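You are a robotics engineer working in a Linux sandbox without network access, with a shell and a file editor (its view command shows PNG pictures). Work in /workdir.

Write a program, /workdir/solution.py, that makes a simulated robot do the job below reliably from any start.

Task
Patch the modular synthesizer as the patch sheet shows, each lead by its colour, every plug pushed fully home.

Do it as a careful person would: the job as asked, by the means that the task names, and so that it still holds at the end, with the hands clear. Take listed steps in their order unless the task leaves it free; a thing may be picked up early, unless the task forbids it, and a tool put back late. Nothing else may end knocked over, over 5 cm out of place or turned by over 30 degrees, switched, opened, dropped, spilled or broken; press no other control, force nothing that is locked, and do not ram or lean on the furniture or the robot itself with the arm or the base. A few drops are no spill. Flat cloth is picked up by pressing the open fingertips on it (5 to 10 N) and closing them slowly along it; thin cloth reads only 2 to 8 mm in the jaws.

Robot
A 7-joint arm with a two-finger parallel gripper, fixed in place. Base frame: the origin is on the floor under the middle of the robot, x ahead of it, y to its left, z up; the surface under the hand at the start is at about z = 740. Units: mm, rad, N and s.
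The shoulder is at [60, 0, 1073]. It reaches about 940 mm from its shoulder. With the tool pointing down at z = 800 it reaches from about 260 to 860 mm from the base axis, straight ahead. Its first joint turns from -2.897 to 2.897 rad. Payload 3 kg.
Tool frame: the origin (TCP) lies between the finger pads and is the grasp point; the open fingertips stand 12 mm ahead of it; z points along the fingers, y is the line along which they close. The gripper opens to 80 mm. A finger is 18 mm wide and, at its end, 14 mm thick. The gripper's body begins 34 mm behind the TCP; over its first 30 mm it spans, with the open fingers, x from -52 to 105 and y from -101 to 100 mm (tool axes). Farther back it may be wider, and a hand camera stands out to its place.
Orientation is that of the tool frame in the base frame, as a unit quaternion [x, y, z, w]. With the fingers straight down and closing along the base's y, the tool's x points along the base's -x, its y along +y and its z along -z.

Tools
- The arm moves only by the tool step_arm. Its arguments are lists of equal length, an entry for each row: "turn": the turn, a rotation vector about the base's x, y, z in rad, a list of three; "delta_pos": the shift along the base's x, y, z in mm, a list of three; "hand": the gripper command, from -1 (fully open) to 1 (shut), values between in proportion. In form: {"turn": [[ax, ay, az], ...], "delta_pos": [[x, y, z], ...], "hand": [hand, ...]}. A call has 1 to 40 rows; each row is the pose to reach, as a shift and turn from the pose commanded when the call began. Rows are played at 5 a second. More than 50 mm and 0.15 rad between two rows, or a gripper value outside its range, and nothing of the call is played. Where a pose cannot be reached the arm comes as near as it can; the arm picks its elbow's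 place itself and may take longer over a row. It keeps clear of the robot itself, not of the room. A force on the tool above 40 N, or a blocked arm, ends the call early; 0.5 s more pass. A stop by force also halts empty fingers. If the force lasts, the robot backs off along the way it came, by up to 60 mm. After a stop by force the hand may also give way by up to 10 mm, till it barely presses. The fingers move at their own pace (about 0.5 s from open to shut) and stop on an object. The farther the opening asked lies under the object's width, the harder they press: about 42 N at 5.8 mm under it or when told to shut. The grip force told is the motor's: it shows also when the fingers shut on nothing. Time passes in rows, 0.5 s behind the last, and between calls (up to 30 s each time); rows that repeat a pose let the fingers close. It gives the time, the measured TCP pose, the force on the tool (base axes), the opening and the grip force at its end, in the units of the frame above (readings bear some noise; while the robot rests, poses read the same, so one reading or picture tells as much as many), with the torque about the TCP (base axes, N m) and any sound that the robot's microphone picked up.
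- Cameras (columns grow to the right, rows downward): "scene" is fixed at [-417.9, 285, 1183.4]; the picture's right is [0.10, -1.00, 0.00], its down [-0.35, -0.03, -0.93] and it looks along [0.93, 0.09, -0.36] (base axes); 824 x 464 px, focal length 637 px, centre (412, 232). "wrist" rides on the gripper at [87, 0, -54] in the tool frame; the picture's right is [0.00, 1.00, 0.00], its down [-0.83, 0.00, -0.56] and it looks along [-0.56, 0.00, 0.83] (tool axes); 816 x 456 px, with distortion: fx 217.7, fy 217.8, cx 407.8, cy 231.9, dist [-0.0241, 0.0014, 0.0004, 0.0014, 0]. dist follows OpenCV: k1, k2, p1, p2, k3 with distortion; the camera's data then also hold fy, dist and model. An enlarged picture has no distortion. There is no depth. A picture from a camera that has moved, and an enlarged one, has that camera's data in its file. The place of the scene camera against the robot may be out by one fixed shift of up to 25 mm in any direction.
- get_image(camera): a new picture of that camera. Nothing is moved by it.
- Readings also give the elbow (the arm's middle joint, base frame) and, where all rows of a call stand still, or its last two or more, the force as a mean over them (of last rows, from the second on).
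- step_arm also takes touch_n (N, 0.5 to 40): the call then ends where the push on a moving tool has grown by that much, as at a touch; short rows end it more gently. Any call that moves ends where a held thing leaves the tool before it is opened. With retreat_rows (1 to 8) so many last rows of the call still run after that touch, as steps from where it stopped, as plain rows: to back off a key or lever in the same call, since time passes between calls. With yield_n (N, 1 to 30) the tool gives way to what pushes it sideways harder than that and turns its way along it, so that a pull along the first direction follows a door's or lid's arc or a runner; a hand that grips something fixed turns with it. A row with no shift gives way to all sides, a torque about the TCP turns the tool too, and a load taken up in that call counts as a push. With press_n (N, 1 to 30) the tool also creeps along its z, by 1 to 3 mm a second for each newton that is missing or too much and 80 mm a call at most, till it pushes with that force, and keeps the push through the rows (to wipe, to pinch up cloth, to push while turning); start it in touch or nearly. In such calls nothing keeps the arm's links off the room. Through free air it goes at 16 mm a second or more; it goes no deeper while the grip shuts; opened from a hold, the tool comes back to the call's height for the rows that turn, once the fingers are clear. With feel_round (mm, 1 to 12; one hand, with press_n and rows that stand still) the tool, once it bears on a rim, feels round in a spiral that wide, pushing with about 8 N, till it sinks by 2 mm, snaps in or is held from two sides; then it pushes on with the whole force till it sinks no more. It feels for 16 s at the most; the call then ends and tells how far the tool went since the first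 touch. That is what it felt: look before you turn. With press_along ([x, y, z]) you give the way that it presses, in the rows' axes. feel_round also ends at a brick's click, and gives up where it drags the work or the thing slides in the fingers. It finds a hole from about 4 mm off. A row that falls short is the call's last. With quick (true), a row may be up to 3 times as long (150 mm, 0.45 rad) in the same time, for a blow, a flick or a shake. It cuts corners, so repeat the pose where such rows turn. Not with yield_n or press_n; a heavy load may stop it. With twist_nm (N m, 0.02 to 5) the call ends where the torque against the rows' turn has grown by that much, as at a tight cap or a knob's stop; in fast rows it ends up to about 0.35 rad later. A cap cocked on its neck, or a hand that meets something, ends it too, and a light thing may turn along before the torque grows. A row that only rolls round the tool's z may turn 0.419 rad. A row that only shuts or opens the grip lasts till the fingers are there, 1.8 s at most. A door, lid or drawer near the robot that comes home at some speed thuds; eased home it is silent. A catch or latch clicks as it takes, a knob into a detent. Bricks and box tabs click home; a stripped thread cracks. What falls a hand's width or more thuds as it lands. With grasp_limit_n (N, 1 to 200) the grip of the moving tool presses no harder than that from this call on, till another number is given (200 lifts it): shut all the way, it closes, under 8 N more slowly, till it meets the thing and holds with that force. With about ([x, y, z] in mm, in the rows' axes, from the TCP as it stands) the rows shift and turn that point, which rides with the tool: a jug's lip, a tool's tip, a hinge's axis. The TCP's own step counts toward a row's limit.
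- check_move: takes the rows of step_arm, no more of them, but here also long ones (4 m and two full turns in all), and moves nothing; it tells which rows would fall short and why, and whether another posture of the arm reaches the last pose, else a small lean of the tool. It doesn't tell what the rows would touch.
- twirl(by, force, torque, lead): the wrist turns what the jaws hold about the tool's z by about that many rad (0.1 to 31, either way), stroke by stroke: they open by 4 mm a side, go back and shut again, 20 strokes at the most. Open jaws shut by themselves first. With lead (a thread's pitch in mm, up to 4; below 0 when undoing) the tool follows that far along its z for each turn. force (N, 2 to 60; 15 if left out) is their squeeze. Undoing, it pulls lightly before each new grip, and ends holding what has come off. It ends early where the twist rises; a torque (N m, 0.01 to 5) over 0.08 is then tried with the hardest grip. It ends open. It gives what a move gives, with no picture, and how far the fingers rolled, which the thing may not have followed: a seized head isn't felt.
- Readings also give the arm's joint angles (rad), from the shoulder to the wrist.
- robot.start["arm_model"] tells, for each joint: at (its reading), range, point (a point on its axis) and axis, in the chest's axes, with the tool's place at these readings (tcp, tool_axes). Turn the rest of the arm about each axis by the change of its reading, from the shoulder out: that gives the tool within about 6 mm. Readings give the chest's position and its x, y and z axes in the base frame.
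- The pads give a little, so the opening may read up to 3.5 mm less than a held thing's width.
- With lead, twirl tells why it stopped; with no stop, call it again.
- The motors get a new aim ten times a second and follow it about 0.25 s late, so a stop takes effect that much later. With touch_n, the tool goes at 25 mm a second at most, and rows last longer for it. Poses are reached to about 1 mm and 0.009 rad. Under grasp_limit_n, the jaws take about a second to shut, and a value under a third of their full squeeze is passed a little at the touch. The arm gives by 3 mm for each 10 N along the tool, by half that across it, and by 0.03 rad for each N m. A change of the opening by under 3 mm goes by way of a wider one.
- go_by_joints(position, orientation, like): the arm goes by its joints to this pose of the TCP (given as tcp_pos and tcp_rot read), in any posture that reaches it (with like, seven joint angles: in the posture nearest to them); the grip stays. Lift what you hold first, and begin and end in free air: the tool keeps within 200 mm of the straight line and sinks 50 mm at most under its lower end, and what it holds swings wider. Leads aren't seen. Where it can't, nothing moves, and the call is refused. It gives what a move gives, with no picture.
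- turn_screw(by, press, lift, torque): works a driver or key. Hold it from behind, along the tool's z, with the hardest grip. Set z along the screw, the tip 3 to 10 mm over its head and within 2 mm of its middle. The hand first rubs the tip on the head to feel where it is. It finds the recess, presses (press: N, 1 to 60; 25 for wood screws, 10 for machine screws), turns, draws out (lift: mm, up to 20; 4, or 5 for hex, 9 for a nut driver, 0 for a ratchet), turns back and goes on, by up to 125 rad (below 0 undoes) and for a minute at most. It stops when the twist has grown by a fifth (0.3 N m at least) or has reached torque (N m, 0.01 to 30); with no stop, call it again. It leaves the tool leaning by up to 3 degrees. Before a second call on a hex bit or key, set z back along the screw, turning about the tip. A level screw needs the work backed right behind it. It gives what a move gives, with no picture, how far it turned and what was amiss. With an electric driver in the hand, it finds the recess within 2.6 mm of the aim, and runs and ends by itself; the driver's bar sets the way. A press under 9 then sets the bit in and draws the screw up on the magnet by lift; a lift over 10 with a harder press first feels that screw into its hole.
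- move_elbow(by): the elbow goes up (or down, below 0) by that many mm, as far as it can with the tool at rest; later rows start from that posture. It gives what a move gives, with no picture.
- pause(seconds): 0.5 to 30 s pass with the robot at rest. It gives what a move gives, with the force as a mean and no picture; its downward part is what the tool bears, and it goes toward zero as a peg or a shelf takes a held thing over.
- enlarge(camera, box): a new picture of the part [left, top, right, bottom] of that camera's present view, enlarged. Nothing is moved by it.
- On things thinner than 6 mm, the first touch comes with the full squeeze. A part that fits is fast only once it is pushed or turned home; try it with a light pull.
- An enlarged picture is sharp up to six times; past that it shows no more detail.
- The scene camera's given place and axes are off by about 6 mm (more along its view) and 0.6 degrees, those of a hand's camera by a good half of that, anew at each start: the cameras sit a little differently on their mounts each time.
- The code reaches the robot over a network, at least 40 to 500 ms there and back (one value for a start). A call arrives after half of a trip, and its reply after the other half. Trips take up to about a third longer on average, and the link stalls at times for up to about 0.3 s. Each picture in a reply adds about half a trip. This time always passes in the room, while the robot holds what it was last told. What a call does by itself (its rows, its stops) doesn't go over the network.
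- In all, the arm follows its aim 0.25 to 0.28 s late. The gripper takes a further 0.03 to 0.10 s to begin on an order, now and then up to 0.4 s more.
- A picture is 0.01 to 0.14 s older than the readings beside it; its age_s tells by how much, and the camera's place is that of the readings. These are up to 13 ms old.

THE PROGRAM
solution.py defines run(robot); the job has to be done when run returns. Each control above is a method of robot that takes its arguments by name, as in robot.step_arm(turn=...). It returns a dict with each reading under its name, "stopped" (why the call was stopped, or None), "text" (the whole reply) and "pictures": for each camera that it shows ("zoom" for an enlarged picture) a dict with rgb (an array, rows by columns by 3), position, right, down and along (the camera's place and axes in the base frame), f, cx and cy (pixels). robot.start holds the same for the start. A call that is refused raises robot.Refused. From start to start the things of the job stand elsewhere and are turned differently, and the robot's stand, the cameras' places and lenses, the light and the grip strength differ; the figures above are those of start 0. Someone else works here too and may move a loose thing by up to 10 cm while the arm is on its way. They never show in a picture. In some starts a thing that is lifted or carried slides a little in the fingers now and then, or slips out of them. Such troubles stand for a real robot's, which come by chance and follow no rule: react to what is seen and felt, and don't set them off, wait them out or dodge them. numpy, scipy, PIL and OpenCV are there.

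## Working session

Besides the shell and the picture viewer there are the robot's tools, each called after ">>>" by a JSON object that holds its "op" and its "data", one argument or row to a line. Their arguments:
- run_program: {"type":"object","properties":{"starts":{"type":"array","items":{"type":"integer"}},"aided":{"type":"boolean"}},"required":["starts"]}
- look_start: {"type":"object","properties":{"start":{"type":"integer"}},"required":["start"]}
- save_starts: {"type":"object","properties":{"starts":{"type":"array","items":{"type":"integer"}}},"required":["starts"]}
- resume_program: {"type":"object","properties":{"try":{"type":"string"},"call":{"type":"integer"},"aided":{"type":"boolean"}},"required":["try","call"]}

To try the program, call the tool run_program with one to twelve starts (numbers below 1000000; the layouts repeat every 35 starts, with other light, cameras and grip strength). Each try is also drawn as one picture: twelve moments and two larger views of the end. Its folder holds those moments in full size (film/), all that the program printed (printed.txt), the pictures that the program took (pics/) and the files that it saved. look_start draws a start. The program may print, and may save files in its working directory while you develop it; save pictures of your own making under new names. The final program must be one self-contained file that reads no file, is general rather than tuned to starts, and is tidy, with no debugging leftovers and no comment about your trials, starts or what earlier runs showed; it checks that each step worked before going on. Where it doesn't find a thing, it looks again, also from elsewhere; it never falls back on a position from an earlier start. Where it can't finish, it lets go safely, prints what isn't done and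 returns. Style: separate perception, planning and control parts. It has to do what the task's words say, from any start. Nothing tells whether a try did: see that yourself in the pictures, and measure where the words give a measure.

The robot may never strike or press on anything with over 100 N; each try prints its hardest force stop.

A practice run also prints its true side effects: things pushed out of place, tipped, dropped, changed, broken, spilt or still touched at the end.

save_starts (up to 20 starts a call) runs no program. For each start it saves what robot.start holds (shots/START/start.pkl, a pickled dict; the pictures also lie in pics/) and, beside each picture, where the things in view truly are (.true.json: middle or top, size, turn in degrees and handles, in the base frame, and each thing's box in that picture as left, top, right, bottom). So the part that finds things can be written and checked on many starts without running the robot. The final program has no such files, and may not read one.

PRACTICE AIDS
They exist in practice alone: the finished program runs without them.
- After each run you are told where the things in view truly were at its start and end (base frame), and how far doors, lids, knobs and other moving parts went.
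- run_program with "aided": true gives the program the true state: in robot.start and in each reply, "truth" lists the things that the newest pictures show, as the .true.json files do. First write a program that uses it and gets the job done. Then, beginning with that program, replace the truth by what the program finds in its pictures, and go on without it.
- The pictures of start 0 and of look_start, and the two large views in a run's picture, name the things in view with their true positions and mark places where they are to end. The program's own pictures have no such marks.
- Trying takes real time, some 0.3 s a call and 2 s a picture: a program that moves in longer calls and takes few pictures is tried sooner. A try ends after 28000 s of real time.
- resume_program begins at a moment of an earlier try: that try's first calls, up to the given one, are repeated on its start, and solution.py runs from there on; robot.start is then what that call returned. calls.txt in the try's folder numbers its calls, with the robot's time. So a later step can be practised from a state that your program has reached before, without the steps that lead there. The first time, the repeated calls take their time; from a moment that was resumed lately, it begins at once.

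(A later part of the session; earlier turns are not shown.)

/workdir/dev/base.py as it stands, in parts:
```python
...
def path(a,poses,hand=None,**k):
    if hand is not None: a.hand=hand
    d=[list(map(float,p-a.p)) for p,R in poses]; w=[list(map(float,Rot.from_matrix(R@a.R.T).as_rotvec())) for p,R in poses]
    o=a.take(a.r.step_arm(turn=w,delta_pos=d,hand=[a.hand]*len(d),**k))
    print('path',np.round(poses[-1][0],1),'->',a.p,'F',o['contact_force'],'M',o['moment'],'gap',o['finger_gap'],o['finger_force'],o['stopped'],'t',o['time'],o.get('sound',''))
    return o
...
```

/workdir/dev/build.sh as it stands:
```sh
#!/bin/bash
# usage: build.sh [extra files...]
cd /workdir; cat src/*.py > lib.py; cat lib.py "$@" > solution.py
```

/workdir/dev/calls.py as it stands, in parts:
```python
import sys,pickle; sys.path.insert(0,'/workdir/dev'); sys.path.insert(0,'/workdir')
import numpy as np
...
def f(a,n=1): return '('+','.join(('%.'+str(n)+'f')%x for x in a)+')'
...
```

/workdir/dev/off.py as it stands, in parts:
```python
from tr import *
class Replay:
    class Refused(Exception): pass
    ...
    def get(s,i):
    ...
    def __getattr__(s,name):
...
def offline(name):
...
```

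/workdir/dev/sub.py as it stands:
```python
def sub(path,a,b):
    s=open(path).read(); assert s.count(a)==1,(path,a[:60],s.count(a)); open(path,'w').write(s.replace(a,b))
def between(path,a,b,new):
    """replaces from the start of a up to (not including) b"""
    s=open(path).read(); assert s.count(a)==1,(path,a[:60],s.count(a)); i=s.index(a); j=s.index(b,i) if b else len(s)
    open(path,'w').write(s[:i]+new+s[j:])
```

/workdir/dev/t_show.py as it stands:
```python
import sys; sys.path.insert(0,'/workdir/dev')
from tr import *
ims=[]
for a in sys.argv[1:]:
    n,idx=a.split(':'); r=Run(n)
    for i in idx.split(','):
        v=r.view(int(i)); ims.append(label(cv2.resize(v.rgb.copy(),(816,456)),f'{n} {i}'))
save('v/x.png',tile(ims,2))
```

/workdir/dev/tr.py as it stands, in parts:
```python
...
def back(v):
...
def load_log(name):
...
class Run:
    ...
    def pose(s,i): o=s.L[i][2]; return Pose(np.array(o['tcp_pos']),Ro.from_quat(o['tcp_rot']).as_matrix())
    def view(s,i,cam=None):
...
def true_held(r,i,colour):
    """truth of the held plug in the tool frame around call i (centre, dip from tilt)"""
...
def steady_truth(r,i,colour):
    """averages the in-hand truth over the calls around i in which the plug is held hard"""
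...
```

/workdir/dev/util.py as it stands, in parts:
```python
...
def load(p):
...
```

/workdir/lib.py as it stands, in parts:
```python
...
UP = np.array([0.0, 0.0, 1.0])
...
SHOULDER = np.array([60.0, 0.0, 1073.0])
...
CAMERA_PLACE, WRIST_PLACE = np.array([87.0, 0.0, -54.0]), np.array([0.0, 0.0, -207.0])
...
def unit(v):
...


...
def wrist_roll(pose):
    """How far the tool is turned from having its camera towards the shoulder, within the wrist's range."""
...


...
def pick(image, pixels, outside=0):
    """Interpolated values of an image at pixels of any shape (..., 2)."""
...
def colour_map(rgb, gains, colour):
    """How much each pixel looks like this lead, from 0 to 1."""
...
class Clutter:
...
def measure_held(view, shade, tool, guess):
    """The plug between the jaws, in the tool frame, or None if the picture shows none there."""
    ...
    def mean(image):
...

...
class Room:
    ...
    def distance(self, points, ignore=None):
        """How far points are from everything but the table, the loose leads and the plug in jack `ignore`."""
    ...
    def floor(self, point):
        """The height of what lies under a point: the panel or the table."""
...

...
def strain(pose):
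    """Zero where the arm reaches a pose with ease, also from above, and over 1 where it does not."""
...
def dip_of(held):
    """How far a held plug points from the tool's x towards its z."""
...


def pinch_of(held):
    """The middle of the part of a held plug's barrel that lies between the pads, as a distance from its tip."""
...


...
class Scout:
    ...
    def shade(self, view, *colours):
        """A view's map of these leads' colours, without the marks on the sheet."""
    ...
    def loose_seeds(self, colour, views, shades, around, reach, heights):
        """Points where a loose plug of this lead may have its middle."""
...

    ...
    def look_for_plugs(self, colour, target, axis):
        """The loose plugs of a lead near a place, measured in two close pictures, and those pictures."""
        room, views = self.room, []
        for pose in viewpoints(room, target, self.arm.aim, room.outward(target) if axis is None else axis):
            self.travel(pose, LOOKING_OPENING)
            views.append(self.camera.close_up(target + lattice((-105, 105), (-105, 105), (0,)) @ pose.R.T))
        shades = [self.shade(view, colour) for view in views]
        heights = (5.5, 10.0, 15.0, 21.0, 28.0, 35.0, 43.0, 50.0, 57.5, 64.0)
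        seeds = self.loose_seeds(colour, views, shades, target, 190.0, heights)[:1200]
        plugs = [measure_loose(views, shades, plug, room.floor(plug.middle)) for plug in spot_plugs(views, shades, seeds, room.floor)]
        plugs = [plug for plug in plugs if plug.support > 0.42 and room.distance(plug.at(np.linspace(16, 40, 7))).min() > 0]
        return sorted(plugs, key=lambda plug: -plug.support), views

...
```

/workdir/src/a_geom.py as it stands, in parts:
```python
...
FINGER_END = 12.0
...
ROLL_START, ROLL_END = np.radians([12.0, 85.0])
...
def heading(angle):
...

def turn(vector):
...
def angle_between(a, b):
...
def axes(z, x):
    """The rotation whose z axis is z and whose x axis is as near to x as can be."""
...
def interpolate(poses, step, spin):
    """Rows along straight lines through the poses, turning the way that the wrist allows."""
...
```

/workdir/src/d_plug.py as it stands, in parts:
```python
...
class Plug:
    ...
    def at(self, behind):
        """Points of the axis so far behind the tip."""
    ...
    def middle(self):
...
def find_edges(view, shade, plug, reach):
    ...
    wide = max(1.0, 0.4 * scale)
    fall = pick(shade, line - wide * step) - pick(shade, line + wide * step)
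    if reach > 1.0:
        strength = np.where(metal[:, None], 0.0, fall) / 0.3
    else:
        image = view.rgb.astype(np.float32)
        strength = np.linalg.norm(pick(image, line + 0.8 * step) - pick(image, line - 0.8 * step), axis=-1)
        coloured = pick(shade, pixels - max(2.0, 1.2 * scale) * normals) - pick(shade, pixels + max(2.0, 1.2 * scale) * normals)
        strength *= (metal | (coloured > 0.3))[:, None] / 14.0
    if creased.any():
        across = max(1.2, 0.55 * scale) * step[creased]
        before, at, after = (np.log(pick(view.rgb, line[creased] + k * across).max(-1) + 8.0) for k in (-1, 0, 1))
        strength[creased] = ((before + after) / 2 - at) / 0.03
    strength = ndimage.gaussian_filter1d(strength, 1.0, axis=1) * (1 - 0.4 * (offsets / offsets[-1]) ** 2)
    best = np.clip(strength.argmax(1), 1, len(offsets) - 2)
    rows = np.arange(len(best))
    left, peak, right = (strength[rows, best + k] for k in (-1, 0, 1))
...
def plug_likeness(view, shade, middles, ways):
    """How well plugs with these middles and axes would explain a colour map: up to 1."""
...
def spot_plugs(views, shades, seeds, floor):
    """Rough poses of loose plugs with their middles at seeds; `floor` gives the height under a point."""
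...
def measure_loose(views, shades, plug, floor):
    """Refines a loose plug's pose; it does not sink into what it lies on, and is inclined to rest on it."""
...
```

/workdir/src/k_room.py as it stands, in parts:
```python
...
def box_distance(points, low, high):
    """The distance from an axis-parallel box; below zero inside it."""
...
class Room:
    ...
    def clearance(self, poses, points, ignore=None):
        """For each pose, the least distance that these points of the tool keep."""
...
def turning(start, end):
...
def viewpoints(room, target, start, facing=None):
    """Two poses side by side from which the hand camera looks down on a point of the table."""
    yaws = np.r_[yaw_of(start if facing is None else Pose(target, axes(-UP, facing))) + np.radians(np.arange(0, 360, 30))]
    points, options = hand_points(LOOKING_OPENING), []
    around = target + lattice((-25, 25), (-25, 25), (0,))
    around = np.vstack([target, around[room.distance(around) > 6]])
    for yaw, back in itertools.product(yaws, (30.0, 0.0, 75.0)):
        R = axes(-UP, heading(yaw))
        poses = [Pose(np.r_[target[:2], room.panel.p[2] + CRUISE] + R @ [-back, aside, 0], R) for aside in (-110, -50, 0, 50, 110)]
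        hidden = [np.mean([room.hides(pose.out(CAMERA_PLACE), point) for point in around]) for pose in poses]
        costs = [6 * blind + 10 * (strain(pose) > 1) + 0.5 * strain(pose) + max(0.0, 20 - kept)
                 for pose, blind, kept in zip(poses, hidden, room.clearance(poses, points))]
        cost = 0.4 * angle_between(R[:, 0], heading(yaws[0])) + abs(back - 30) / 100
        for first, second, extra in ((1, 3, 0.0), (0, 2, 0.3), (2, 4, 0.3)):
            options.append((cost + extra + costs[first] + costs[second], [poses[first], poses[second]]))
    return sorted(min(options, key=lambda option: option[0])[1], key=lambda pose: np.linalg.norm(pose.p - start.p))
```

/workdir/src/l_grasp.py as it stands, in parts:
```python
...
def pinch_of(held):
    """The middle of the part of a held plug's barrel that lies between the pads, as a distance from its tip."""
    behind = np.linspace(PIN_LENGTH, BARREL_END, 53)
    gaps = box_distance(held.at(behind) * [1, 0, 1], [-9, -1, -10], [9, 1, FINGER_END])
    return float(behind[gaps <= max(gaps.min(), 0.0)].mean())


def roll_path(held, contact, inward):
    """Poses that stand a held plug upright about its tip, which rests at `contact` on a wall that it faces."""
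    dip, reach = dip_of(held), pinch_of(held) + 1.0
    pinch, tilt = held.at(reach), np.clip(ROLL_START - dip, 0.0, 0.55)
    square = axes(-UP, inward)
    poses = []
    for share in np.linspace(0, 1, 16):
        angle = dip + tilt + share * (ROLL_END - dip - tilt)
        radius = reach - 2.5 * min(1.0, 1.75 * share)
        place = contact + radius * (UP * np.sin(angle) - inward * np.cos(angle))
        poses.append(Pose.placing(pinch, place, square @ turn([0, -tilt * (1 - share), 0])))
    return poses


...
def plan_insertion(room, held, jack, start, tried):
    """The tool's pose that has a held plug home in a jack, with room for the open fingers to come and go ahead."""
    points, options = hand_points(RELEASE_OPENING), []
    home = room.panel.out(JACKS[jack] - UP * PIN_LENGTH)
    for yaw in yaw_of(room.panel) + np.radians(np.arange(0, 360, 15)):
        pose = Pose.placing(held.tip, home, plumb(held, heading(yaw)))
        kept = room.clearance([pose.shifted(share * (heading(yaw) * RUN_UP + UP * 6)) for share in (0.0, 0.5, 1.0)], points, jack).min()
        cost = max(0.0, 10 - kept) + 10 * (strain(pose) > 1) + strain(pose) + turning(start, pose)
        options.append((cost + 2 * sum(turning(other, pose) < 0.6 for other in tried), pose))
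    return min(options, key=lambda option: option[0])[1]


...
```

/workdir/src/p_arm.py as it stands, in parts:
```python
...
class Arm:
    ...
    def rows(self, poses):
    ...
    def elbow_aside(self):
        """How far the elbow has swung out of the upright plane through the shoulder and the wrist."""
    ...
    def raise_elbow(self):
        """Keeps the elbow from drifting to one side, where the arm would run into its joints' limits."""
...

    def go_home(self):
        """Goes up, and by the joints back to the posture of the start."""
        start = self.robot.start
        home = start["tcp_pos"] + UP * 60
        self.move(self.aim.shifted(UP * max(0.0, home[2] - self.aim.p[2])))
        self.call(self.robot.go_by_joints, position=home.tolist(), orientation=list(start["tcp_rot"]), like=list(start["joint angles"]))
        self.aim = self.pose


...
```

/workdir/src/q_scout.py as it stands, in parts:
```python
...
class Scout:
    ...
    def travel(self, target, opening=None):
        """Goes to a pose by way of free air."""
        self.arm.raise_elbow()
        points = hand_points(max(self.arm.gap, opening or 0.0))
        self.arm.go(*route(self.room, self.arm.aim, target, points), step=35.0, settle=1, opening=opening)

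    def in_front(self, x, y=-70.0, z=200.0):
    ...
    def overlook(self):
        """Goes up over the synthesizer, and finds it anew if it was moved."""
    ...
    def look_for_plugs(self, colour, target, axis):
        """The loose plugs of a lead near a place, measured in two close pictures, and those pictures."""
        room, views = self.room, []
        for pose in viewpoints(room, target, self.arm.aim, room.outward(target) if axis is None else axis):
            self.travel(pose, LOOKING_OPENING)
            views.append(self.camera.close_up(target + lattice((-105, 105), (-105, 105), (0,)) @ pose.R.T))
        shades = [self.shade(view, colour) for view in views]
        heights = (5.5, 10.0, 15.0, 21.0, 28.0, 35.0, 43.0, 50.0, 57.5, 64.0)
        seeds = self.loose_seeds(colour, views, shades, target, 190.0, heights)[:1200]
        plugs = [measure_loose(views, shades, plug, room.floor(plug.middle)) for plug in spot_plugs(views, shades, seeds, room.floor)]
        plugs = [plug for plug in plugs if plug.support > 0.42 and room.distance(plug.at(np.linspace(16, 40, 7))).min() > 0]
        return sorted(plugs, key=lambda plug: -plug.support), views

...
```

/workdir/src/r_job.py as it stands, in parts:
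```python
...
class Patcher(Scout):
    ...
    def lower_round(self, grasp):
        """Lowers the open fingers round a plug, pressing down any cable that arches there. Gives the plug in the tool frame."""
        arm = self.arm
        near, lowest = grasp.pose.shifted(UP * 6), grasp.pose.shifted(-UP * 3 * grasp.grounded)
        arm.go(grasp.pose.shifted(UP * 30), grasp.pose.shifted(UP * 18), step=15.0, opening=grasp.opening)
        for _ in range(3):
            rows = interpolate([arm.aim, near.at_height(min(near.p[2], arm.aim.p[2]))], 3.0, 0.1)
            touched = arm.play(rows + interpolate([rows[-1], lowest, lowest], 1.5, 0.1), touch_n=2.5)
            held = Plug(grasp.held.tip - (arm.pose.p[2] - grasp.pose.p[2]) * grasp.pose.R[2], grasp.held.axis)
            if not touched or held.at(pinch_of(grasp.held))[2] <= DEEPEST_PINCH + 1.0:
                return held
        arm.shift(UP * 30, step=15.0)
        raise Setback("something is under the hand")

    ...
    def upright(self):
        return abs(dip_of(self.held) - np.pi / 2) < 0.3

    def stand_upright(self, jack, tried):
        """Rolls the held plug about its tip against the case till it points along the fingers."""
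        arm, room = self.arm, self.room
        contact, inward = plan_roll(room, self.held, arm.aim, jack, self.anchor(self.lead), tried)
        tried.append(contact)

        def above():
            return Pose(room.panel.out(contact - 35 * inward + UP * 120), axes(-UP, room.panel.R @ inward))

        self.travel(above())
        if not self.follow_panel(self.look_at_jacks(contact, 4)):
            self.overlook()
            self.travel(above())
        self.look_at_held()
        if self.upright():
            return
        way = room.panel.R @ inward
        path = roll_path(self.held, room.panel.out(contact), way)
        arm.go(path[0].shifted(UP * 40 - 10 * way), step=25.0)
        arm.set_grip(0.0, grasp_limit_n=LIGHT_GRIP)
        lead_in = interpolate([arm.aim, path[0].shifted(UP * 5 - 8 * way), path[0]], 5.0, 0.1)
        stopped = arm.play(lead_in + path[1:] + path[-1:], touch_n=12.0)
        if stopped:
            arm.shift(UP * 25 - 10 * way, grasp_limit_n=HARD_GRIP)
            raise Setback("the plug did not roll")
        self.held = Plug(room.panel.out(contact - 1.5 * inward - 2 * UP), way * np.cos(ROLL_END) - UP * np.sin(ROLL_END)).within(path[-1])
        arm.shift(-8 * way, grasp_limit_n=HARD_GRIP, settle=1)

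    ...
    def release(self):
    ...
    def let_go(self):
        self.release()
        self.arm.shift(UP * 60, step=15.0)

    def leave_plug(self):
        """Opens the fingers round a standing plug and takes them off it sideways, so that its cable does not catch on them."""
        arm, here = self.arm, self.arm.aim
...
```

```bash
cd /workdir; cat > dev/t_look.py <<'EOF'
from off import *
for name in sys.argv[1:]:
    r,J=offline(name); room=J.room; good=[];bad=[]
    for t in r.T:
        if t['name']!='look_for_plugs' or t['res']=='EXC': continue
        at(r,J,t['n1']-1); colour,target=t['args'][:2]
        idx=[i for i in range(t['n0'],t['n1']) if r.L[i][0]=='enlarge']; views=[r.view(i) for i in idx]
        shades=[J.shade(v,colour) for v in views]
        seeds=J.loose_seeds(colour,views,shades,target,190.,(5.5, 10.0, 15.0, 21.0, 28.0, 35.0, 43.0, 50.0, 57.5, 64.0))[:1200]
        tr=np.array([x['centre'] for i in idx for x in r.L[i][2].get('truth',[]) if x['name']==colour+' patch plug'] or [[0,0,0]])
        for p in spot_plugs(views,shades,seeds,room.floor):
            p=measure_loose(views,shades,p,room.floor(p.middle))
            if room.distance(p.at(np.linspace(16,40,7))).min()<=0: continue
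            e=np.linalg.norm(tr-p.at(25.),axis=1).min(); lk=min(plug_likeness(v,s,p.middle[None],p.axis[None])[0] for v,s in zip(views,shades))
            (good if e<5 else bad).append(f"{colour[0]}{t['n1']-1}:{p.support:.2f}/{lk:.1f}"+(f"/e{e:.0f}" if e>=5 else ''))
    print(name,'good',*good); print('   bad',*bad)
EOF
python3 dev/t_look.py 024_start33 024_start28
python3 - <<'EOF'
import sys; sys.path.insert(0,'/workdir/dev')
from sub import *
sub('/workdir/src/d_plug.py',"strength *= (metal | (coloured > 0.3))[:, None] / 14.0","strength *= ((metal | (coloured > 0.3)) / np.clip(0.14 * pick(image, line).mean((1, 2)), 6.0, 14.0))[:, None]")
EOF
dev/build.sh; python3 dev/t_look.py 024_start33 024_start28
```

```text
024_start33 good b25:0.77/1.0 b25:0.83/1.0 b59:0.85/1.0 r87:0.85/1.0 r87:0.86/1.0 r155:0.87/1.0 g183:0.84/1.0 g219:0.86/1.0 o253:0.66/1.0 o253:0.74/1.0 o291:0.71/0.3 o305:0.77/0.6 o335:0.85/1.0 o381:0.76/1.0 o390:0.80/1.0 o404:0.92/1.0 p434:0.41/1.0 p434:0.48/1.0 p444:0.48/1.0 p444:0.48/1.0 p495:0.42/1.0
   bad r126:0.46/0.4/e7 r126:0.20/0.1/e32 o287:0.29/0.3/e77 o291:0.29/0.4/e76 o305:0.33/0.2/e77 o390:0.33/0.4/e30 o404:0.24/0.4/e41 o404:0.17/0.5/e75 p434:0.22/0.5/e75 p444:0.25/0.3/e76
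024_start28 good b25:0.84/1.0 b25:0.84/1.0 b59:0.85/1.0 r87:0.92/1.0 r87:0.94/1.0 r121:0.78/1.0 r150:0.87/1.0 g179:0.94/1.0 g183:0.71/1.0 o246:0.77/1.0 o246:0.76/1.0 o319:0.87/1.0 p347:0.47/1.0 p347:0.65/1.0 p381:0.74/1.0
   bad r87:0.32/0.4/e30 r121:0.23/-0.4/e161 r121:0.20/0.2/e140 g218:0.63/0.8/e10 o282:0.37/0.6/e8 o282:0.21/0.2/e49 o286:0.32/0.3/e17 o319:0.29/0.3/e30
024_start33 good b25:0.84/1.0 b25:0.87/1.0 b59:0.85/1.0 r87:0.87/1.0 r87:0.86/1.0 r155:0.87/1.0 g183:0.84/1.0 g219:0.89/1.0 o253:0.75/1.0 o253:0.85/1.0 o291:0.76/0.3 o305:0.81/0.6 o335:0.87/1.0 o381:0.78/1.0 o390:0.88/1.0 o404:0.95/1.0 p434:0.76/1.0 p434:0.80/1.0 p444:0.76/1.0 p444:0.80/1.0 p495:0.73/1.0
   bad r126:0.42/0.4/e7 r126:0.20/0.1/e32 o287:0.31/0.2/e77 o291:0.35/0.4/e76 o305:0.29/0.5/e76 o390:0.34/0.5/e30 o404:0.23/0.4/e41 o404:0.16/0.5/e75 p434:0.25/0.5/e75 p444:0.22/0.4/e76
024_start28 good b25:0.85/1.0 b25:0.84/1.0 b59:0.85/1.0 r87:0.93/1.0 r87:0.94/1.0 r121:0.79/1.0 r150:0.87/1.0 g179:0.94/1.0 g183:0.86/1.0 o246:0.80/1.0 o246:0.76/1.0 o319:0.92/1.0 p347:0.84/1.0 p347:0.78/1.0 p381:0.94/1.0
   bad r87:0.32/0.4/e30 r121:0.32/-0.4/e161 r121:0.25/0.2/e140 g218:0.64/0.8/e10 o282:0.46/0.6/e6 o282:0.27/0.2/e49 o286:0.33/0.3/e17 o319:0.30/0.3/e30
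```

```bash
cd /workdir; sed -i 's/plug.support > 0.42 and/plug.support > 0.45 and/' src/q_scout.py; cat > dev/t_held.py <<'EOF'
from tr import *
import lib
def cases(name):
    r=Run(name); prev=None
    for k,t in enumerate(r.T):
        if t['name']=='measure_held':
            i=t['args'][0][1]; v=r.view(i); tool=t['args'][2]; guess=t['args'][3]
            yield r,i,v,tool,guess,t['lead'],t['res']
if __name__=='__main__':
  for name in sys.argv[1:]:
    out=[]
    for r,i,v,tool,guess,lead,res in cases(name):
        sh=colour_map(v.rgb,r.gains,lead); h=measure_held(v,sh,tool,guess)
        cen,dips=true_held(r,i,lead)
        if h is None: out.append(f"{lead[0]}{i}:NONE(true {f(cen,0)} {np.round(dips)})"); continue
        e=np.linalg.norm(h.at(25.)-cen); d=np.degrees(dip_of(h)); de=min([abs(d-x) for x in dips] or [99])
        if h.axis[2]<0.7 and de<12 and e<5: continue
        out.append(f"{lead[0]}{i}:{h.support:.2f}"+(f"/e{e:.0f}/d{d:.0f}vs{np.round(dips)}" if e>3.2 or de>6 else ''))
    print(name,*out)
EOF
python3 dev/t_held.py 024_start33 024_start28; python3 dev/t_show.py 024_start33:350,353,359,362,368,462; python3 dev/calls.py 024_start33 341-368 | cut -c1-150 | grep -v enlarge
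```

```text
024_start33 b40:0.71 b43:0.75 b74:0.66 b77:0.77 r107:0.91 r110:0.93 r142:0.88 r145:0.92 r170:0.92 r173:0.85 g198:0.81 g201:0.65 g237:0.82 g240:0.75 o268:0.75 o271:0.73 o322:0.66/e7/d86vs[90.] o325:0.72 o344:0.47/e7/d15vs[23.] o350:0.93 o353:0.89 o359:0.92 o362:0.88 o368:NONE(true (8,0,7) [ 40. 130.]) o370:NONE(true (8,0,7) [ 39. 131.]) o419:0.94 o422:0.91/e3/d98vs[99.] p459:0.64/e5/d83vs[ 70. 100.] p462:0.48/e7/d66vs[ 70. 110.] p465:0.71/e2/d81vs[70. 94.] p467:0.73 p470:0.67 p476:0.79 p479:0.88 p510:0.86 p513:0.72
024_start28 b40:0.73/e3/d90vs[82. 88.] b43:0.73/e3/d90vs[88. 92.] b74:0.93 b77:0.96 r102:0.83 r105:0.82 r137:0.91 r140:0.93 r165:0.91 r168:0.94 g199:0.89 g202:0.85 g233:0.95 g236:0.95 o261:0.89 o264:0.78 o306:0.72 o309:0.77/e3/d88vs[86. 92.] o334:0.96 o337:0.90 p362:0.77 p365:0.85 p396:0.96 p399:0.91
341 t804 r3 d(0,0,25) h1.00 lim=200.0 -> (257.3,-3.4,-10.4) y-22 z(1,3) F(1,-1,1) g9.8/42  |o(10.3,-0.1,4.4)t68 z776
342 t816 r28 d(-45,-41,124) h1.00 touch=3.5 -> (213.4,-44.6,113.3) y-180 z(-0,-0) F(-0,-0,0) g9.8/42  |o(10.3,-0.4,4.1)t68 z900
345 t818 r3 d(7,3,-65) h1.00  -> (221.2,-42.5,48.5) y-180 z(-0,-0) F(0,-1,1) g9.8/42  |o(10.1,0.6,3.3)t67 z836
346 t819 r1 d(0,0,0) h1.00 lim=6.0 -> (221.1,-42.5,48.3) y-180 z(-0,-0) F(-0,-1,-0) g10.4/7  |o(9.9,0.6,4.1)t68 z835
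347 t825 r26 d(-39,-0,-18) h1.00 touch=12.0 -> (182.0,-42.4,30.5) y-180 z(0,0) F(3,-0,0) g10.7/9  |o(7.8,-0.2,6.3)t16 z815
348 t826 r2 d(8,0,0) h1.00 lim=200.0 -> (188.8,-42.4,30.1) y-180 z(-0,-0) F(-1,0,0) g10.2/44  |o(7.5,-0.6,7.0)t16 z814
349 t840 r12 d(-207,1,119) h1.00 touch=3.5 -> (-18.4,-41.3,149.1) y151 z(4,-3) F(-0,-0,0) g10.2/44  |o(7.8,0.5,6.3)t21 z933
351 t852 r11 d(232,27,-36) h1.00 touch=3.5 -> (213.4,-14.2,113.4) y-180 z(-0,-0) F(-0,-0,-0) g10.2/44  |o(7.0,0.2,6.3)t16 z898
354 t854 r3 d(-25,0,-49) h1.00  -> (188.6,-13.7,63.9) y-180 z(-0,-0) F(0,-1,-0) g10.2/44  |o(7.7,-0.2,6.8)t16 z848
355 t855 r1 d(0,0,0) h1.00 lim=6.0 -> (188.7,-13.7,63.9) y-180 z(-0,-0) F(-1,-1,-1) g10.4/7  |o(7.8,-0.2,6.8)t16 z848
356 t861 r26 d(-0,-0,-41) h1.00 touch=12.0 -> (188.4,-14.1,23.4) y-180 z(-0,-0) F(-0,-0,-0) g10.4/7  |o(7.5,0.2,6.3)t24 z808
357 t862 r2 d(8,0,0) h1.00 lim=200.0 -> (196.1,-14.2,23.6) y-180 z(-0,-0) F(1,-0,0) g9.9/44  |o(6.8,-0.2,6.5)t24 z808
358 t877 r18 d(-215,-25,126) h1.00 touch=3.5 -> (-18.7,-38.2,150.2) y-90 z(0,5) F(0,-0,0) g9.9/44  |o(7.9,0.0,6.4)t29 z934
360 t889 r16 d(232,59,-36) h1.00 touch=3.5 -> (213.3,20.2,113.1) y-179 z(-0,0) F(-1,1,-1) g9.9/44  |o(7.0,0.5,6.9)t24 z897
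363 t891 r3 d(-28,1,-50) h1.00  -> (185.8,20.3,63.4) y-180 z(-0,-0) F(-1,1,-0) g9.9/44  |o(7.2,-0.1,6.2)t24 z848
364 t892 r1 d(0,0,0) h1.00 lim=6.0 -> (185.5,20.4,63.1) y-180 z(-0,-0) F(-0,1,0) g10.5/8  |o(7.5,0.6,6.9)t24 z847
365 t898 r26 d(3,0,-40) h1.00 touch=12.0 -> (187.1,20.6,23.2) y-179 z(-0,-0) F(0,-0,-1) g10.4/8  |o(7.8,0.3,7.0)t41 z807
366 t899 r2 d(8,0,0) h1.00 lim=200.0 -> (195.4,20.7,22.7) y-180 z(-0,-0) F(0,0,1) g10.1/44  |o(7.5,-0.3,6.5)t41 z807
367 t914 r18 d(-214,-61,126) h1.00 touch=3.5 -> (-18.5,-39.8,149.6) y-90 z(0,5) F(-0,0,0) g10.1/44  |o(7.7,0.3,6.8)t45 z933
```

```bash
cd /workdir; cat > dev/t_held2.py <<'EOF'
from t_held import *
for name in sys.argv[1:]:
    for r,i,v,tool,guess,lead,res in cases(name):
        if guess.axis[2]>0.7: continue
        h=measure_held(v,colour_map(v.rgb,r.gains,lead),tool,guess); T=steady_truth(r,i,lead)
        def s(p): return f"{f(p.at(25.)[::2],0)}d{np.degrees(dip_of(p)):.0f} pinch{f(p.at(pinch_of(p))[::2],0)}/{pinch_of(p):.0f}"
        print(name[-2:],lead[0],i,'true',s(T),'| prior',s(guess),'| meas',s(h))
EOF
python3 dev/t_held2.py 024_start33 024_start28
```

```text
33 b 34 true (12,7)d0 pinch(3,7)/34 | prior (12,8)d-0 pinch(3,8)/34 | meas (13,8)d2 pinch(3,7)/34
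33 b 68 true (10,10)d-0 pinch(2,10)/33 | prior (10,11)d-0 pinch(2,11)/33 | meas (10,12)d1 pinch(2,11)/33
33 r 101 true (13,6)d-3 pinch(3,7)/34 | prior (11,8)d0 pinch(3,8)/34 | meas (11,9)d-2 pinch(2,9)/34
33 r 164 true (13,7)d-1 pinch(3,8)/34 | prior (11,8)d0 pinch(3,8)/34 | meas (12,9)d3 pinch(3,9)/34
33 g 192 true (13,7)d-1 pinch(3,7)/34 | prior (12,8)d-1 pinch(3,8)/34 | meas (13,9)d-2 pinch(3,9)/35
33 g 231 true (8,11)d-1 pinch(1,11)/32 | prior (8,12)d-1 pinch(9,12)/25 | meas (9,12)d1 pinch(-6,12)/40
33 o 262 true (11,8)d-10 pinch(2,9)/34 | prior (10,9)d-9 pinch(2,11)/33 | meas (11,12)d-12 pinch(9,12)/26
33 o 344 true (10,4)d23 pinch(3,1)/33 | prior (9,8)d15 pinch(2,6)/33 | meas (8,9)d15 pinch(1,7)/32
33 o 413 true (8,7)d15 pinch(1,5)/32 | prior (9,8)d13 pinch(2,6)/33 | meas (7,9)d13 pinch(1,7)/32
33 p 453 true (-4,8)d13 pinch(-1,8)/22 | prior (0,10)d12 pinch(0,10)/25 | meas (-1,8)d12 pinch(0,8)/24
33 p 504 true (12,7)d-1 pinch(3,7)/34 | prior (12,8)d-0 pinch(3,8)/34 | meas (13,8)d-2 pinch(3,9)/34
28 b 34 true (12,7)d-0 pinch(3,7)/34 | prior (12,5)d-0 pinch(3,5)/34 | meas (12,5)d0 pinch(3,5)/34
28 b 68 true (13,7)d-1 pinch(3,7)/35 | prior (12,5)d-0 pinch(3,5)/34 | meas (12,5)d1 pinch(3,5)/34
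28 r 96 true (13,7)d0 pinch(3,7)/34 | prior (11,5)d-0 pinch(3,5)/34 | meas (13,5)d1 pinch(3,5)/34
28 r 159 true (12,7)d-1 pinch(3,7)/34 | prior (11,5)d-0 pinch(3,5)/34 | meas (11,6)d1 pinch(2,6)/34
28 g 193 true (11,7)d0 pinch(3,7)/34 | prior (12,5)d-2 pinch(3,5)/34 | meas (12,5)d-2 pinch(3,6)/34
28 g 227 true (7,11)d11 pinch(0,10)/31 | prior (8,9)d10 pinch(1,7)/32 | meas (7,9)d10 pinch(1,8)/32
28 o 255 true (11,7)d0 pinch(2,7)/34 | prior (10,5)d0 pinch(2,5)/33 | meas (11,5)d1 pinch(2,5)/34
28 o 328 true (12,7)d2 pinch(3,7)/34 | prior (12,5)d1 pinch(3,5)/34 | meas (12,4)d3 pinch(3,4)/34
28 p 356 true (12,7)d0 pinch(3,7)/34 | prior (12,5)d0 pinch(3,5)/34 | meas (12,5)d1 pinch(3,5)/34
28 p 390 true (7,13)d32 pinch(-1,9)/34 | prior (7,12)d33 pinch(1,8)/32 | meas (6,12)d35 pinch(0,8)/32
```

```bash
cd /workdir; cat > dev/t_j.py <<'EOF'
from tr import *
r=Run(sys.argv[1]); a,b=map(int,sys.argv[2].split('-'))
for i in range(a,b+1):
    n,k,o,_=r.L[i]
    if 'tcp_pos' not in o: continue
    p=r.pose(i); nrm=unit(np.cross(UP,p.out(WRIST_PLACE)-SHOULDER))
    print(i,n[:6],f(p.p,0),f(o['joint angles'],2),'aside %.0f'%((o['elbow']-SHOULDER)@nrm),'roll %.2f'%wrist_roll(p),'st %.1f'%strain(p),[l[:150] for l in o['text'].split('\n') if 'reach' in l])
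EOF
python3 dev/t_j.py 024_start28 385-411 | cut -c1-260; python3 - <<'EOF'
import sys; sys.path.insert(0,'/workdir/dev')
from tr import *
r=Run('024_start28'); print([j['range'] for j in r.L[0][2]['arm_model']['joints']] if 'joints' in r.L[0][2]['arm_model'] else r.L[0][2]['arm_model'])
EOF
```

```text
385 step_a (617,57,768) (0.34,0.60,-0.22,2.11,0.25,0.51,-1.81) aside 39 roll 1.64 st 0.0 []
386 step_a (617,57,768) (0.34,0.60,-0.22,2.11,0.25,0.51,-1.81) aside 39 roll 1.64 st 0.0 []
387 step_a (618,57,793) (0.35,0.54,-0.24,2.12,0.23,0.55,-1.80) aside 37 roll 1.64 st 0.0 []
388 step_a (536,25,908) (0.51,0.07,-0.45,2.47,0.05,0.61,0.94) aside 9 roll -0.98 st 0.0 []
391 step_a (539,24,853) (0.57,0.23,-0.49,2.46,0.24,0.48,0.81) aside 40 roll -0.97 st 0.0 []
392 step_a (538,23,853) (0.57,0.23,-0.49,2.47,0.23,0.48,0.81) aside 40 roll -0.97 st 0.0 []
393 step_a (518,52,826) (0.59,0.27,-0.43,2.52,0.30,0.40,0.81) aside 45 roll -1.04 st 0.0 []
394 step_a (522,44,825) (0.57,0.28,-0.43,2.50,0.31,0.41,0.79) aside 41 roll -1.02 st 0.0 []
395 step_a (436,160,944) (0.72,-0.20,-0.31,2.65,-0.21,0.73,2.03) aside -22 roll -1.85 st 0.4 []
397 step_a (437,164,849) (1.20,0.11,-0.75,2.67,-0.14,0.43,2.02) aside 24 roll -1.86 st 0.4 []
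400 step_a (436,163,840) (1.18,0.14,-0.72,2.67,-0.06,0.41,1.97) aside 28 roll -1.85 st 0.4 []
401 step_a (438,163,825) (1.15,0.20,-0.67,2.66,0.02,0.37,1.91) aside 41 roll -1.85 st 0.4 []
402 step_a (438,162,821) (1.14,0.22,-0.66,2.66,0.04,0.36,1.90) aside 42 roll -1.85 st 0.4 []
403 step_a (437,162,821) (1.14,0.22,-0.66,2.66,0.03,0.35,1.90) aside 43 roll -1.85 st 0.4 []
404 step_a (437,162,821) (1.14,0.22,-0.66,2.66,0.03,0.35,1.90) aside 41 roll -1.85 st 0.4 []
405 step_a (433,197,918) (2.41,0.29,-1.85,2.61,0.25,0.68,1.79) aside 92 roll -1.93 st 0.7 []
406 move_e (432,196,918) (2.48,0.24,-1.92,2.62,0.17,0.67,1.85) aside 72 roll -1.93 st 0.7 ['out of reach, approached as far as the arm can: row 1']
407 step_a (324,223,957) (2.85,0.81,-2.06,2.78,0.81,1.02,-0.18) aside 205 roll -0.42 st 0.0 ["out of reach, approached as far as the arm can: row 14 (row 14: the arm would meet the robot's body; short by 6.0 mm and 0.087 rad)"]
408 step_a (324,223,957) (2.85,0.81,-2.06,2.78,0.81,1.02,-0.18) aside 205 roll -0.42 st 0.0 []
409 move_e (324,223,957) (2.85,0.81,-2.06,2.78,0.81,1.02,-0.18) aside 205 roll -0.42 st 0.0 ['out of reach, approached as far as the arm can: row 1']
410 step_a (324,223,957) (2.85,0.81,-2.06,2.78,0.81,1.02,-0.18) aside 205 roll -0.42 st 0.0 ["out of reach, approached as far as the arm can: row 1 (row 1: the arm would meet the robot's body; short by 41.0 mm and 0.0 rad)"]
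411 go_by_ (364,426,1118) (1.01,-0.10,-0.06,2.07,-0.01,1.18,0.96) aside -5 roll -0.95 st 0.0 []
{'at': [0.94475, -0.05882, 0.00768, 2.17468, 0.00052, 1.02573, 0.95208], 'range': [[-2.86234, 2.86234], [-1.72788, 1.72788], [-2.86234, 2.86234], [0.10472, 3.03687], [-2.86234, 2.86234], [-0.57596, 3.12414], [-3.64774, 2.07694]], 'point': [[60.0, 0.0, 0.0], [60.0, 0.0, 0.0], [49.1, -15.1, 315.5], [96.9, 52.0, 320.3], [312.1, 354.4, 191.7], [312.1, 354.4, 191.7], [363.1, 426.1, 84.7]], 'axis': [[0.0, 0.0, 1.0], [-0.8103, 0.586, 0.0], [-0.0344, -0.0476, 0.9983], [-0.8148, 0.5798, -0.0004], [0.4959, 0.6965, -0.5185], [-0.8146, 0.58, 0.0], [0.0, 0.0, -1.0]], 'slides': [False, False, False, False, False, False, False], 'tcp': [363.1, 426.1, -15.3], 'tool_axes': [[-1.0, 0.0, 0.0], [0.0, 1.0, 0.0], [0.0, 0.0, -1.0]]}
```

```bash
cd /workdir; python3 - <<'EOF'
import sys; sys.path.insert(0,'/workdir/dev')
from tr import *
for n in ('024_start28','024_start33'):
    r=Run(n); q=np.array([o['joint angles'] for _,_,o,_ in r.L if 'joint angles' in o])
    print(n,np.round(q[::9,2],1).tolist()); print(q.min(0),q.max(0))
EOF
```

```text
024_start28 [0.0, -0.0, 0.3, -0.0, 0.2, -0.1, 0.0, -0.3, -0.6, -0.2, -0.3, 0.1, -0.8, -0.6, -0.4, -0.3, -0.2, -0.3, -0.4, -0.7, -0.4, -0.5, -0.2, -0.2, -0.1, -0.1, -0.3, -0.4, -0.5, -0.2, -0.7, -2.1]
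[ 0.066 -0.806 -2.063  1.48  -0.644  0.021 -3.248] [2.852 0.843 0.677 3.009 0.819 1.316 2.026]
024_start33 [0.0, 0.0, 0.4, 0.2, 0.1, 0.2, 0.1, 0.1, -0.0, -0.3, 0.3, 0.1, 0.1, -0.1, -0.1, -0.2, -0.6, -0.7, -0.6, -0.6, -0.9, -0.4, -0.3, -0.2, -0.8, -0.4, -0.4, -0.4, -0.3, 0.1, 0.1, 0.0, -0.4, -0.2, -0.2, -0.6, -0.4, -0.1, -0.5, -0.5]
[-0.049 -0.351 -1.065  0.442 -0.675  0.119 -3.217] [1.56  1.367 0.492 2.813 0.857 1.484 1.684]
```

```bash
cd /workdir; cat > /tmp/e4.py <<'EOF'
import sys; sys.path.insert(0,'/workdir/dev')
from sub import *
A='src/p_arm.py'; Q='src/q_scout.py'; R='src/r_job.py'; L='src/l_grasp.py'; K='src/k_room.py'; G='src/a_geom.py'; D='src/d_plug.py'
sub(L,'''    gaps = box_distance(held.at(behind) * [1, 0, 1], [-9, -1, -10], [9, 1, FINGER_END])
''','''    gaps = box_distance(held.at(behind) * [1, 0, 1], [-9, -1, -10], [9, 1, FINGER_END + 4 * abs(held.axis[0])])
''')
between(L,'def roll_path','    poses = []','''def facing_of(held):
    """1 if a held plug leans towards the camera, -1 if away from it."""
    return 1.0 if held.axis[0] > 0 else -1.0


def roll_path(held, contact, inward):
    """Poses that stand a held plug upright about its tip, which rests at `contact` on a wall that it leans towards."""
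    facing, reach = facing_of(held), pinch_of(held) + 1.0
    dip = np.arctan2(held.axis[2], facing * held.axis[0])
    pinch, tilt = held.at(reach), np.clip(ROLL_START - dip, 0.0, 0.55)
    square = axes(-UP, facing * inward)
''')
sub(L,'turn([0, -tilt * (1 - share), 0])','turn([0, -facing * tilt * (1 - share), 0])')
sub(L,'10 * (strain(pose) > 1) + strain(pose) + turning(start, pose)','10 * (strain(pose) > 1) + 2.5 * strain(pose) + turning(start, pose)')
sub(R,'return abs(dip_of(self.held) - np.pi / 2) < 0.3','return -0.3 < dip_of(self.held) - np.pi / 2 < 0.38')
sub(R,'''        arm, room = self.arm, self.room
        contact, inward = plan_roll''','''        arm, room, facing = self.arm, self.room, facing_of(self.held)
        contact, inward = plan_roll''')
sub(R,'axes(-UP, room.panel.R @ inward))','axes(-UP, facing * room.panel.R @ inward))')
sub(R,'''        if self.upright():
            return
        way =''','''        if self.upright() or facing_of(self.held) != facing:
            return
        way =''')
sub(R,'interpolate([rows[-1], lowest, lowest], 1.5, 0.1)','interpolate([rows[-1], lowest, lowest], 1.0, 0.1)')
sub(R,'''            self.release()
            self.arm.raise_elbow()
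            if self.arm.elbow_aside() > 120.0:
                self.arm.go_home()
            self.overlook()''','''            self.release()
            self.overlook()''')
sub(Q,'''        self.arm.raise_elbow()
''','''        self.arm.raise_elbow()
        if self.arm.contorted():
            self.arm.go_home()
''')
sub(A,'''    def go_home(self):''','''    def contorted(self):
        """Whether the upper arm is twisted or the elbow swung so far that the arm may get stuck."""
        return abs(self.reading["joint angles"][2]) > 1.3 or self.elbow_aside() > 140.0

    def go_home(self):''')
sub(K,'''"""Two poses side by side from which the hand camera looks down on a point of the table."""''','''"""Two poses side by side from which the hand camera looks down on a point of the table; none if there is no room for that."""''')
between(K,'        costs = [6 * blind',None,'''        costs = [6 * blind + 0.5 * strain(pose) + max(0.0, 20 - kept) if strain(pose) <= 1 and kept > 5 else np.inf
                 for pose, blind, kept in zip(poses, hidden, room.clearance(poses, points))]
        cost = 0.4 * angle_between(R[:, 0], heading(yaws[0])) + abs(back - 30) / 100
        for first, second, extra in ((1, 3, 0.0), (0, 2, 0.3), (2, 4, 0.3)):
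            options.append((cost + extra + costs[first] + costs[second], [poses[first], poses[second]]))
    cost, pair = min(options, key=lambda option: option[0])
    return sorted(pair, key=lambda pose: np.linalg.norm(pose.p - start.p)) if cost < np.inf else []
''')
sub(Q,'''        shades = [self.shade(view, colour) for view in views]
        heights''','''        if not views:
            return [], views
        shades = [self.shade(view, colour) for view in views]
        heights''')
EOF
python3 /tmp/e4.py; dev/b.sh; cat > dev/s.py <<'EOF'
"""compact account of runs"""
from tr import *
import re
PATCH={'blue':(0,3),'red':(5,6),'green':(1,9),'orange':(8,12),'purple':(11,13)}
for name in sys.argv[1:]:
    T=[{k:back(v) for k,v in t.items()} for t in pickle.load(open(f'/workdir/runs/{name}/trace.pkl','rb'))]
    lines=[l for l in open(f'/workdir/runs/{name}/printed.txt').read().split('\n') if l.strip()]
    out=[];cur=[];lastc=None
    for l in lines:
        m=re.match(r'#(\d+) t(\d+) (\w+) ?(.*?) ?-> (.*)',l)
        if not m: cur.append('<<'+l[:110]+'>>'); continue
        n,t,fn,args,res=m.groups(); exc=res.startswith('EXC')
        if fn=='plan_grasp': lastc=res[2:].split(',')[0] if res[0]=='G' else 'None'; 
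        if fn=='plan_grasp' and cur and cur[-1].startswith(('L','c','None')): cur.append(lastc) if cur[-1]!=lastc else None
        elif fn=='look_for_plugs': cur.append('L'+(','.join(re.findall(r's(0\.\d\d|1\.00)',res)) or ('!' if exc else '-')))
        elif fn=='close_on': cur.append(f'grip#{n}'+'!'*exc)
        elif fn=='stand_upright': cur.append('roll'+'!'*exc)
        elif fn=='line_up':
            h=re.search(r'held P\[.*?\]\[(.*?),.*?s(\d\.\d\d)',res); cur.append(f"up({args.split()[-1]},{float(h.group(1)):.1f},{h.group(2)})"+'!'*exc if h else 'up?')
        elif fn=='find_hole':
            cur.append(f'IN#{n}t{t}' if res.startswith('True') else f'miss#{n}')
            if res.startswith('True'): out.append(' '.join(cur)); cur=[]
        elif fn=='plan_laying': cur.append('place'+res[1:].split(']')[0].rsplit(',',1)[0]+']')
        elif fn in('calibrate','plan_grasp'): pass
        elif fn=='inspect': cur.append('inspect'+res[:40])
        else: cur.append(fn+f'#{n}'+'!'*exc)
    print('==',name); print('\n'.join(out+[' '.join(cur)]))
    L=load_log(name); odd=[]
    for i,(n,k,o,dt) in enumerate(L):
        h=str(o.get('heard')); tx=o.get('text','')
        if 'thud' in h or 'crack' in h: odd.append(f'{i}:{h}')
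        if 'pop' in h and k.get('touch_n')!=25.0: odd.append(f'{i}:POP')
        if 'limit at 40' in tx: odd.append(f'{i}:40N')
        if 'left the tool' in tx: odd.append(f'{i}:left')
        if 'out of reach' in tx and n=='step_arm': odd.append(f'{i}:reach')
        if n in('go_by_joints','move_elbow'): odd.append(f'{i}:{n[:6]}')
    print('odd:',*odd)
EOF
python3 dev/s.py 024_start28
```

```text
== 024_start28
L0.84,0.84 c0.0 grip#31 roll up(0,-0.0,0.70) IN#45t90
L0.85 c0.0 grip#65 roll up(3,-0.0,0.91) IN#79t166
L0.94,0.92 c1.5 c0.2 grip#93 roll up(5,0.1,0.75) IN#107t236
L0.78 None place[-296.1,-106.9] unplug#132 lay_out#135 up(5,0.0,0.85) IN#142t330
L0.87 c0.2 grip#156 roll up(6,0.1,0.85) IN#170t404
L0.94 c2.6 L0.71 c0.0 grip#189 roll up(1,0.0,0.81) IN#204t498
L0.63 c1.1 c1.6 grip#224 roll up(9,0.2,0.92) IN#238t586
L0.77,0.76 c4.0 c0.8 grip#252 roll up(12,0.1,0.68) IN#268t659
L- L- L- place[327.,0.] unplug#301 lay_out#304 up(12,0.0,0.66) IN#311t765
L0.87 c0.0 grip#325 roll up(8,0.0,0.78) IN#339t842
L0.65,0.47 c0.0 grip#353 roll up(13,0.1,0.76) IN#367t913
L0.74 c0.0 grip#387 roll up(11,0.1,0.75) IN#401t992
inspectEXC <<The purple lead: the arm was stopped: a pose is out of reach.>> overlook#413 inspect{} <<The patch is done.>> <<real time 1094 s, calls 425>> <<RESULT 10 t 1034.6>>
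odd: 154:40N 177:move_e 190:move_e 406:move_e 407:reach 409:move_e 410:reach 411:go_by_
```

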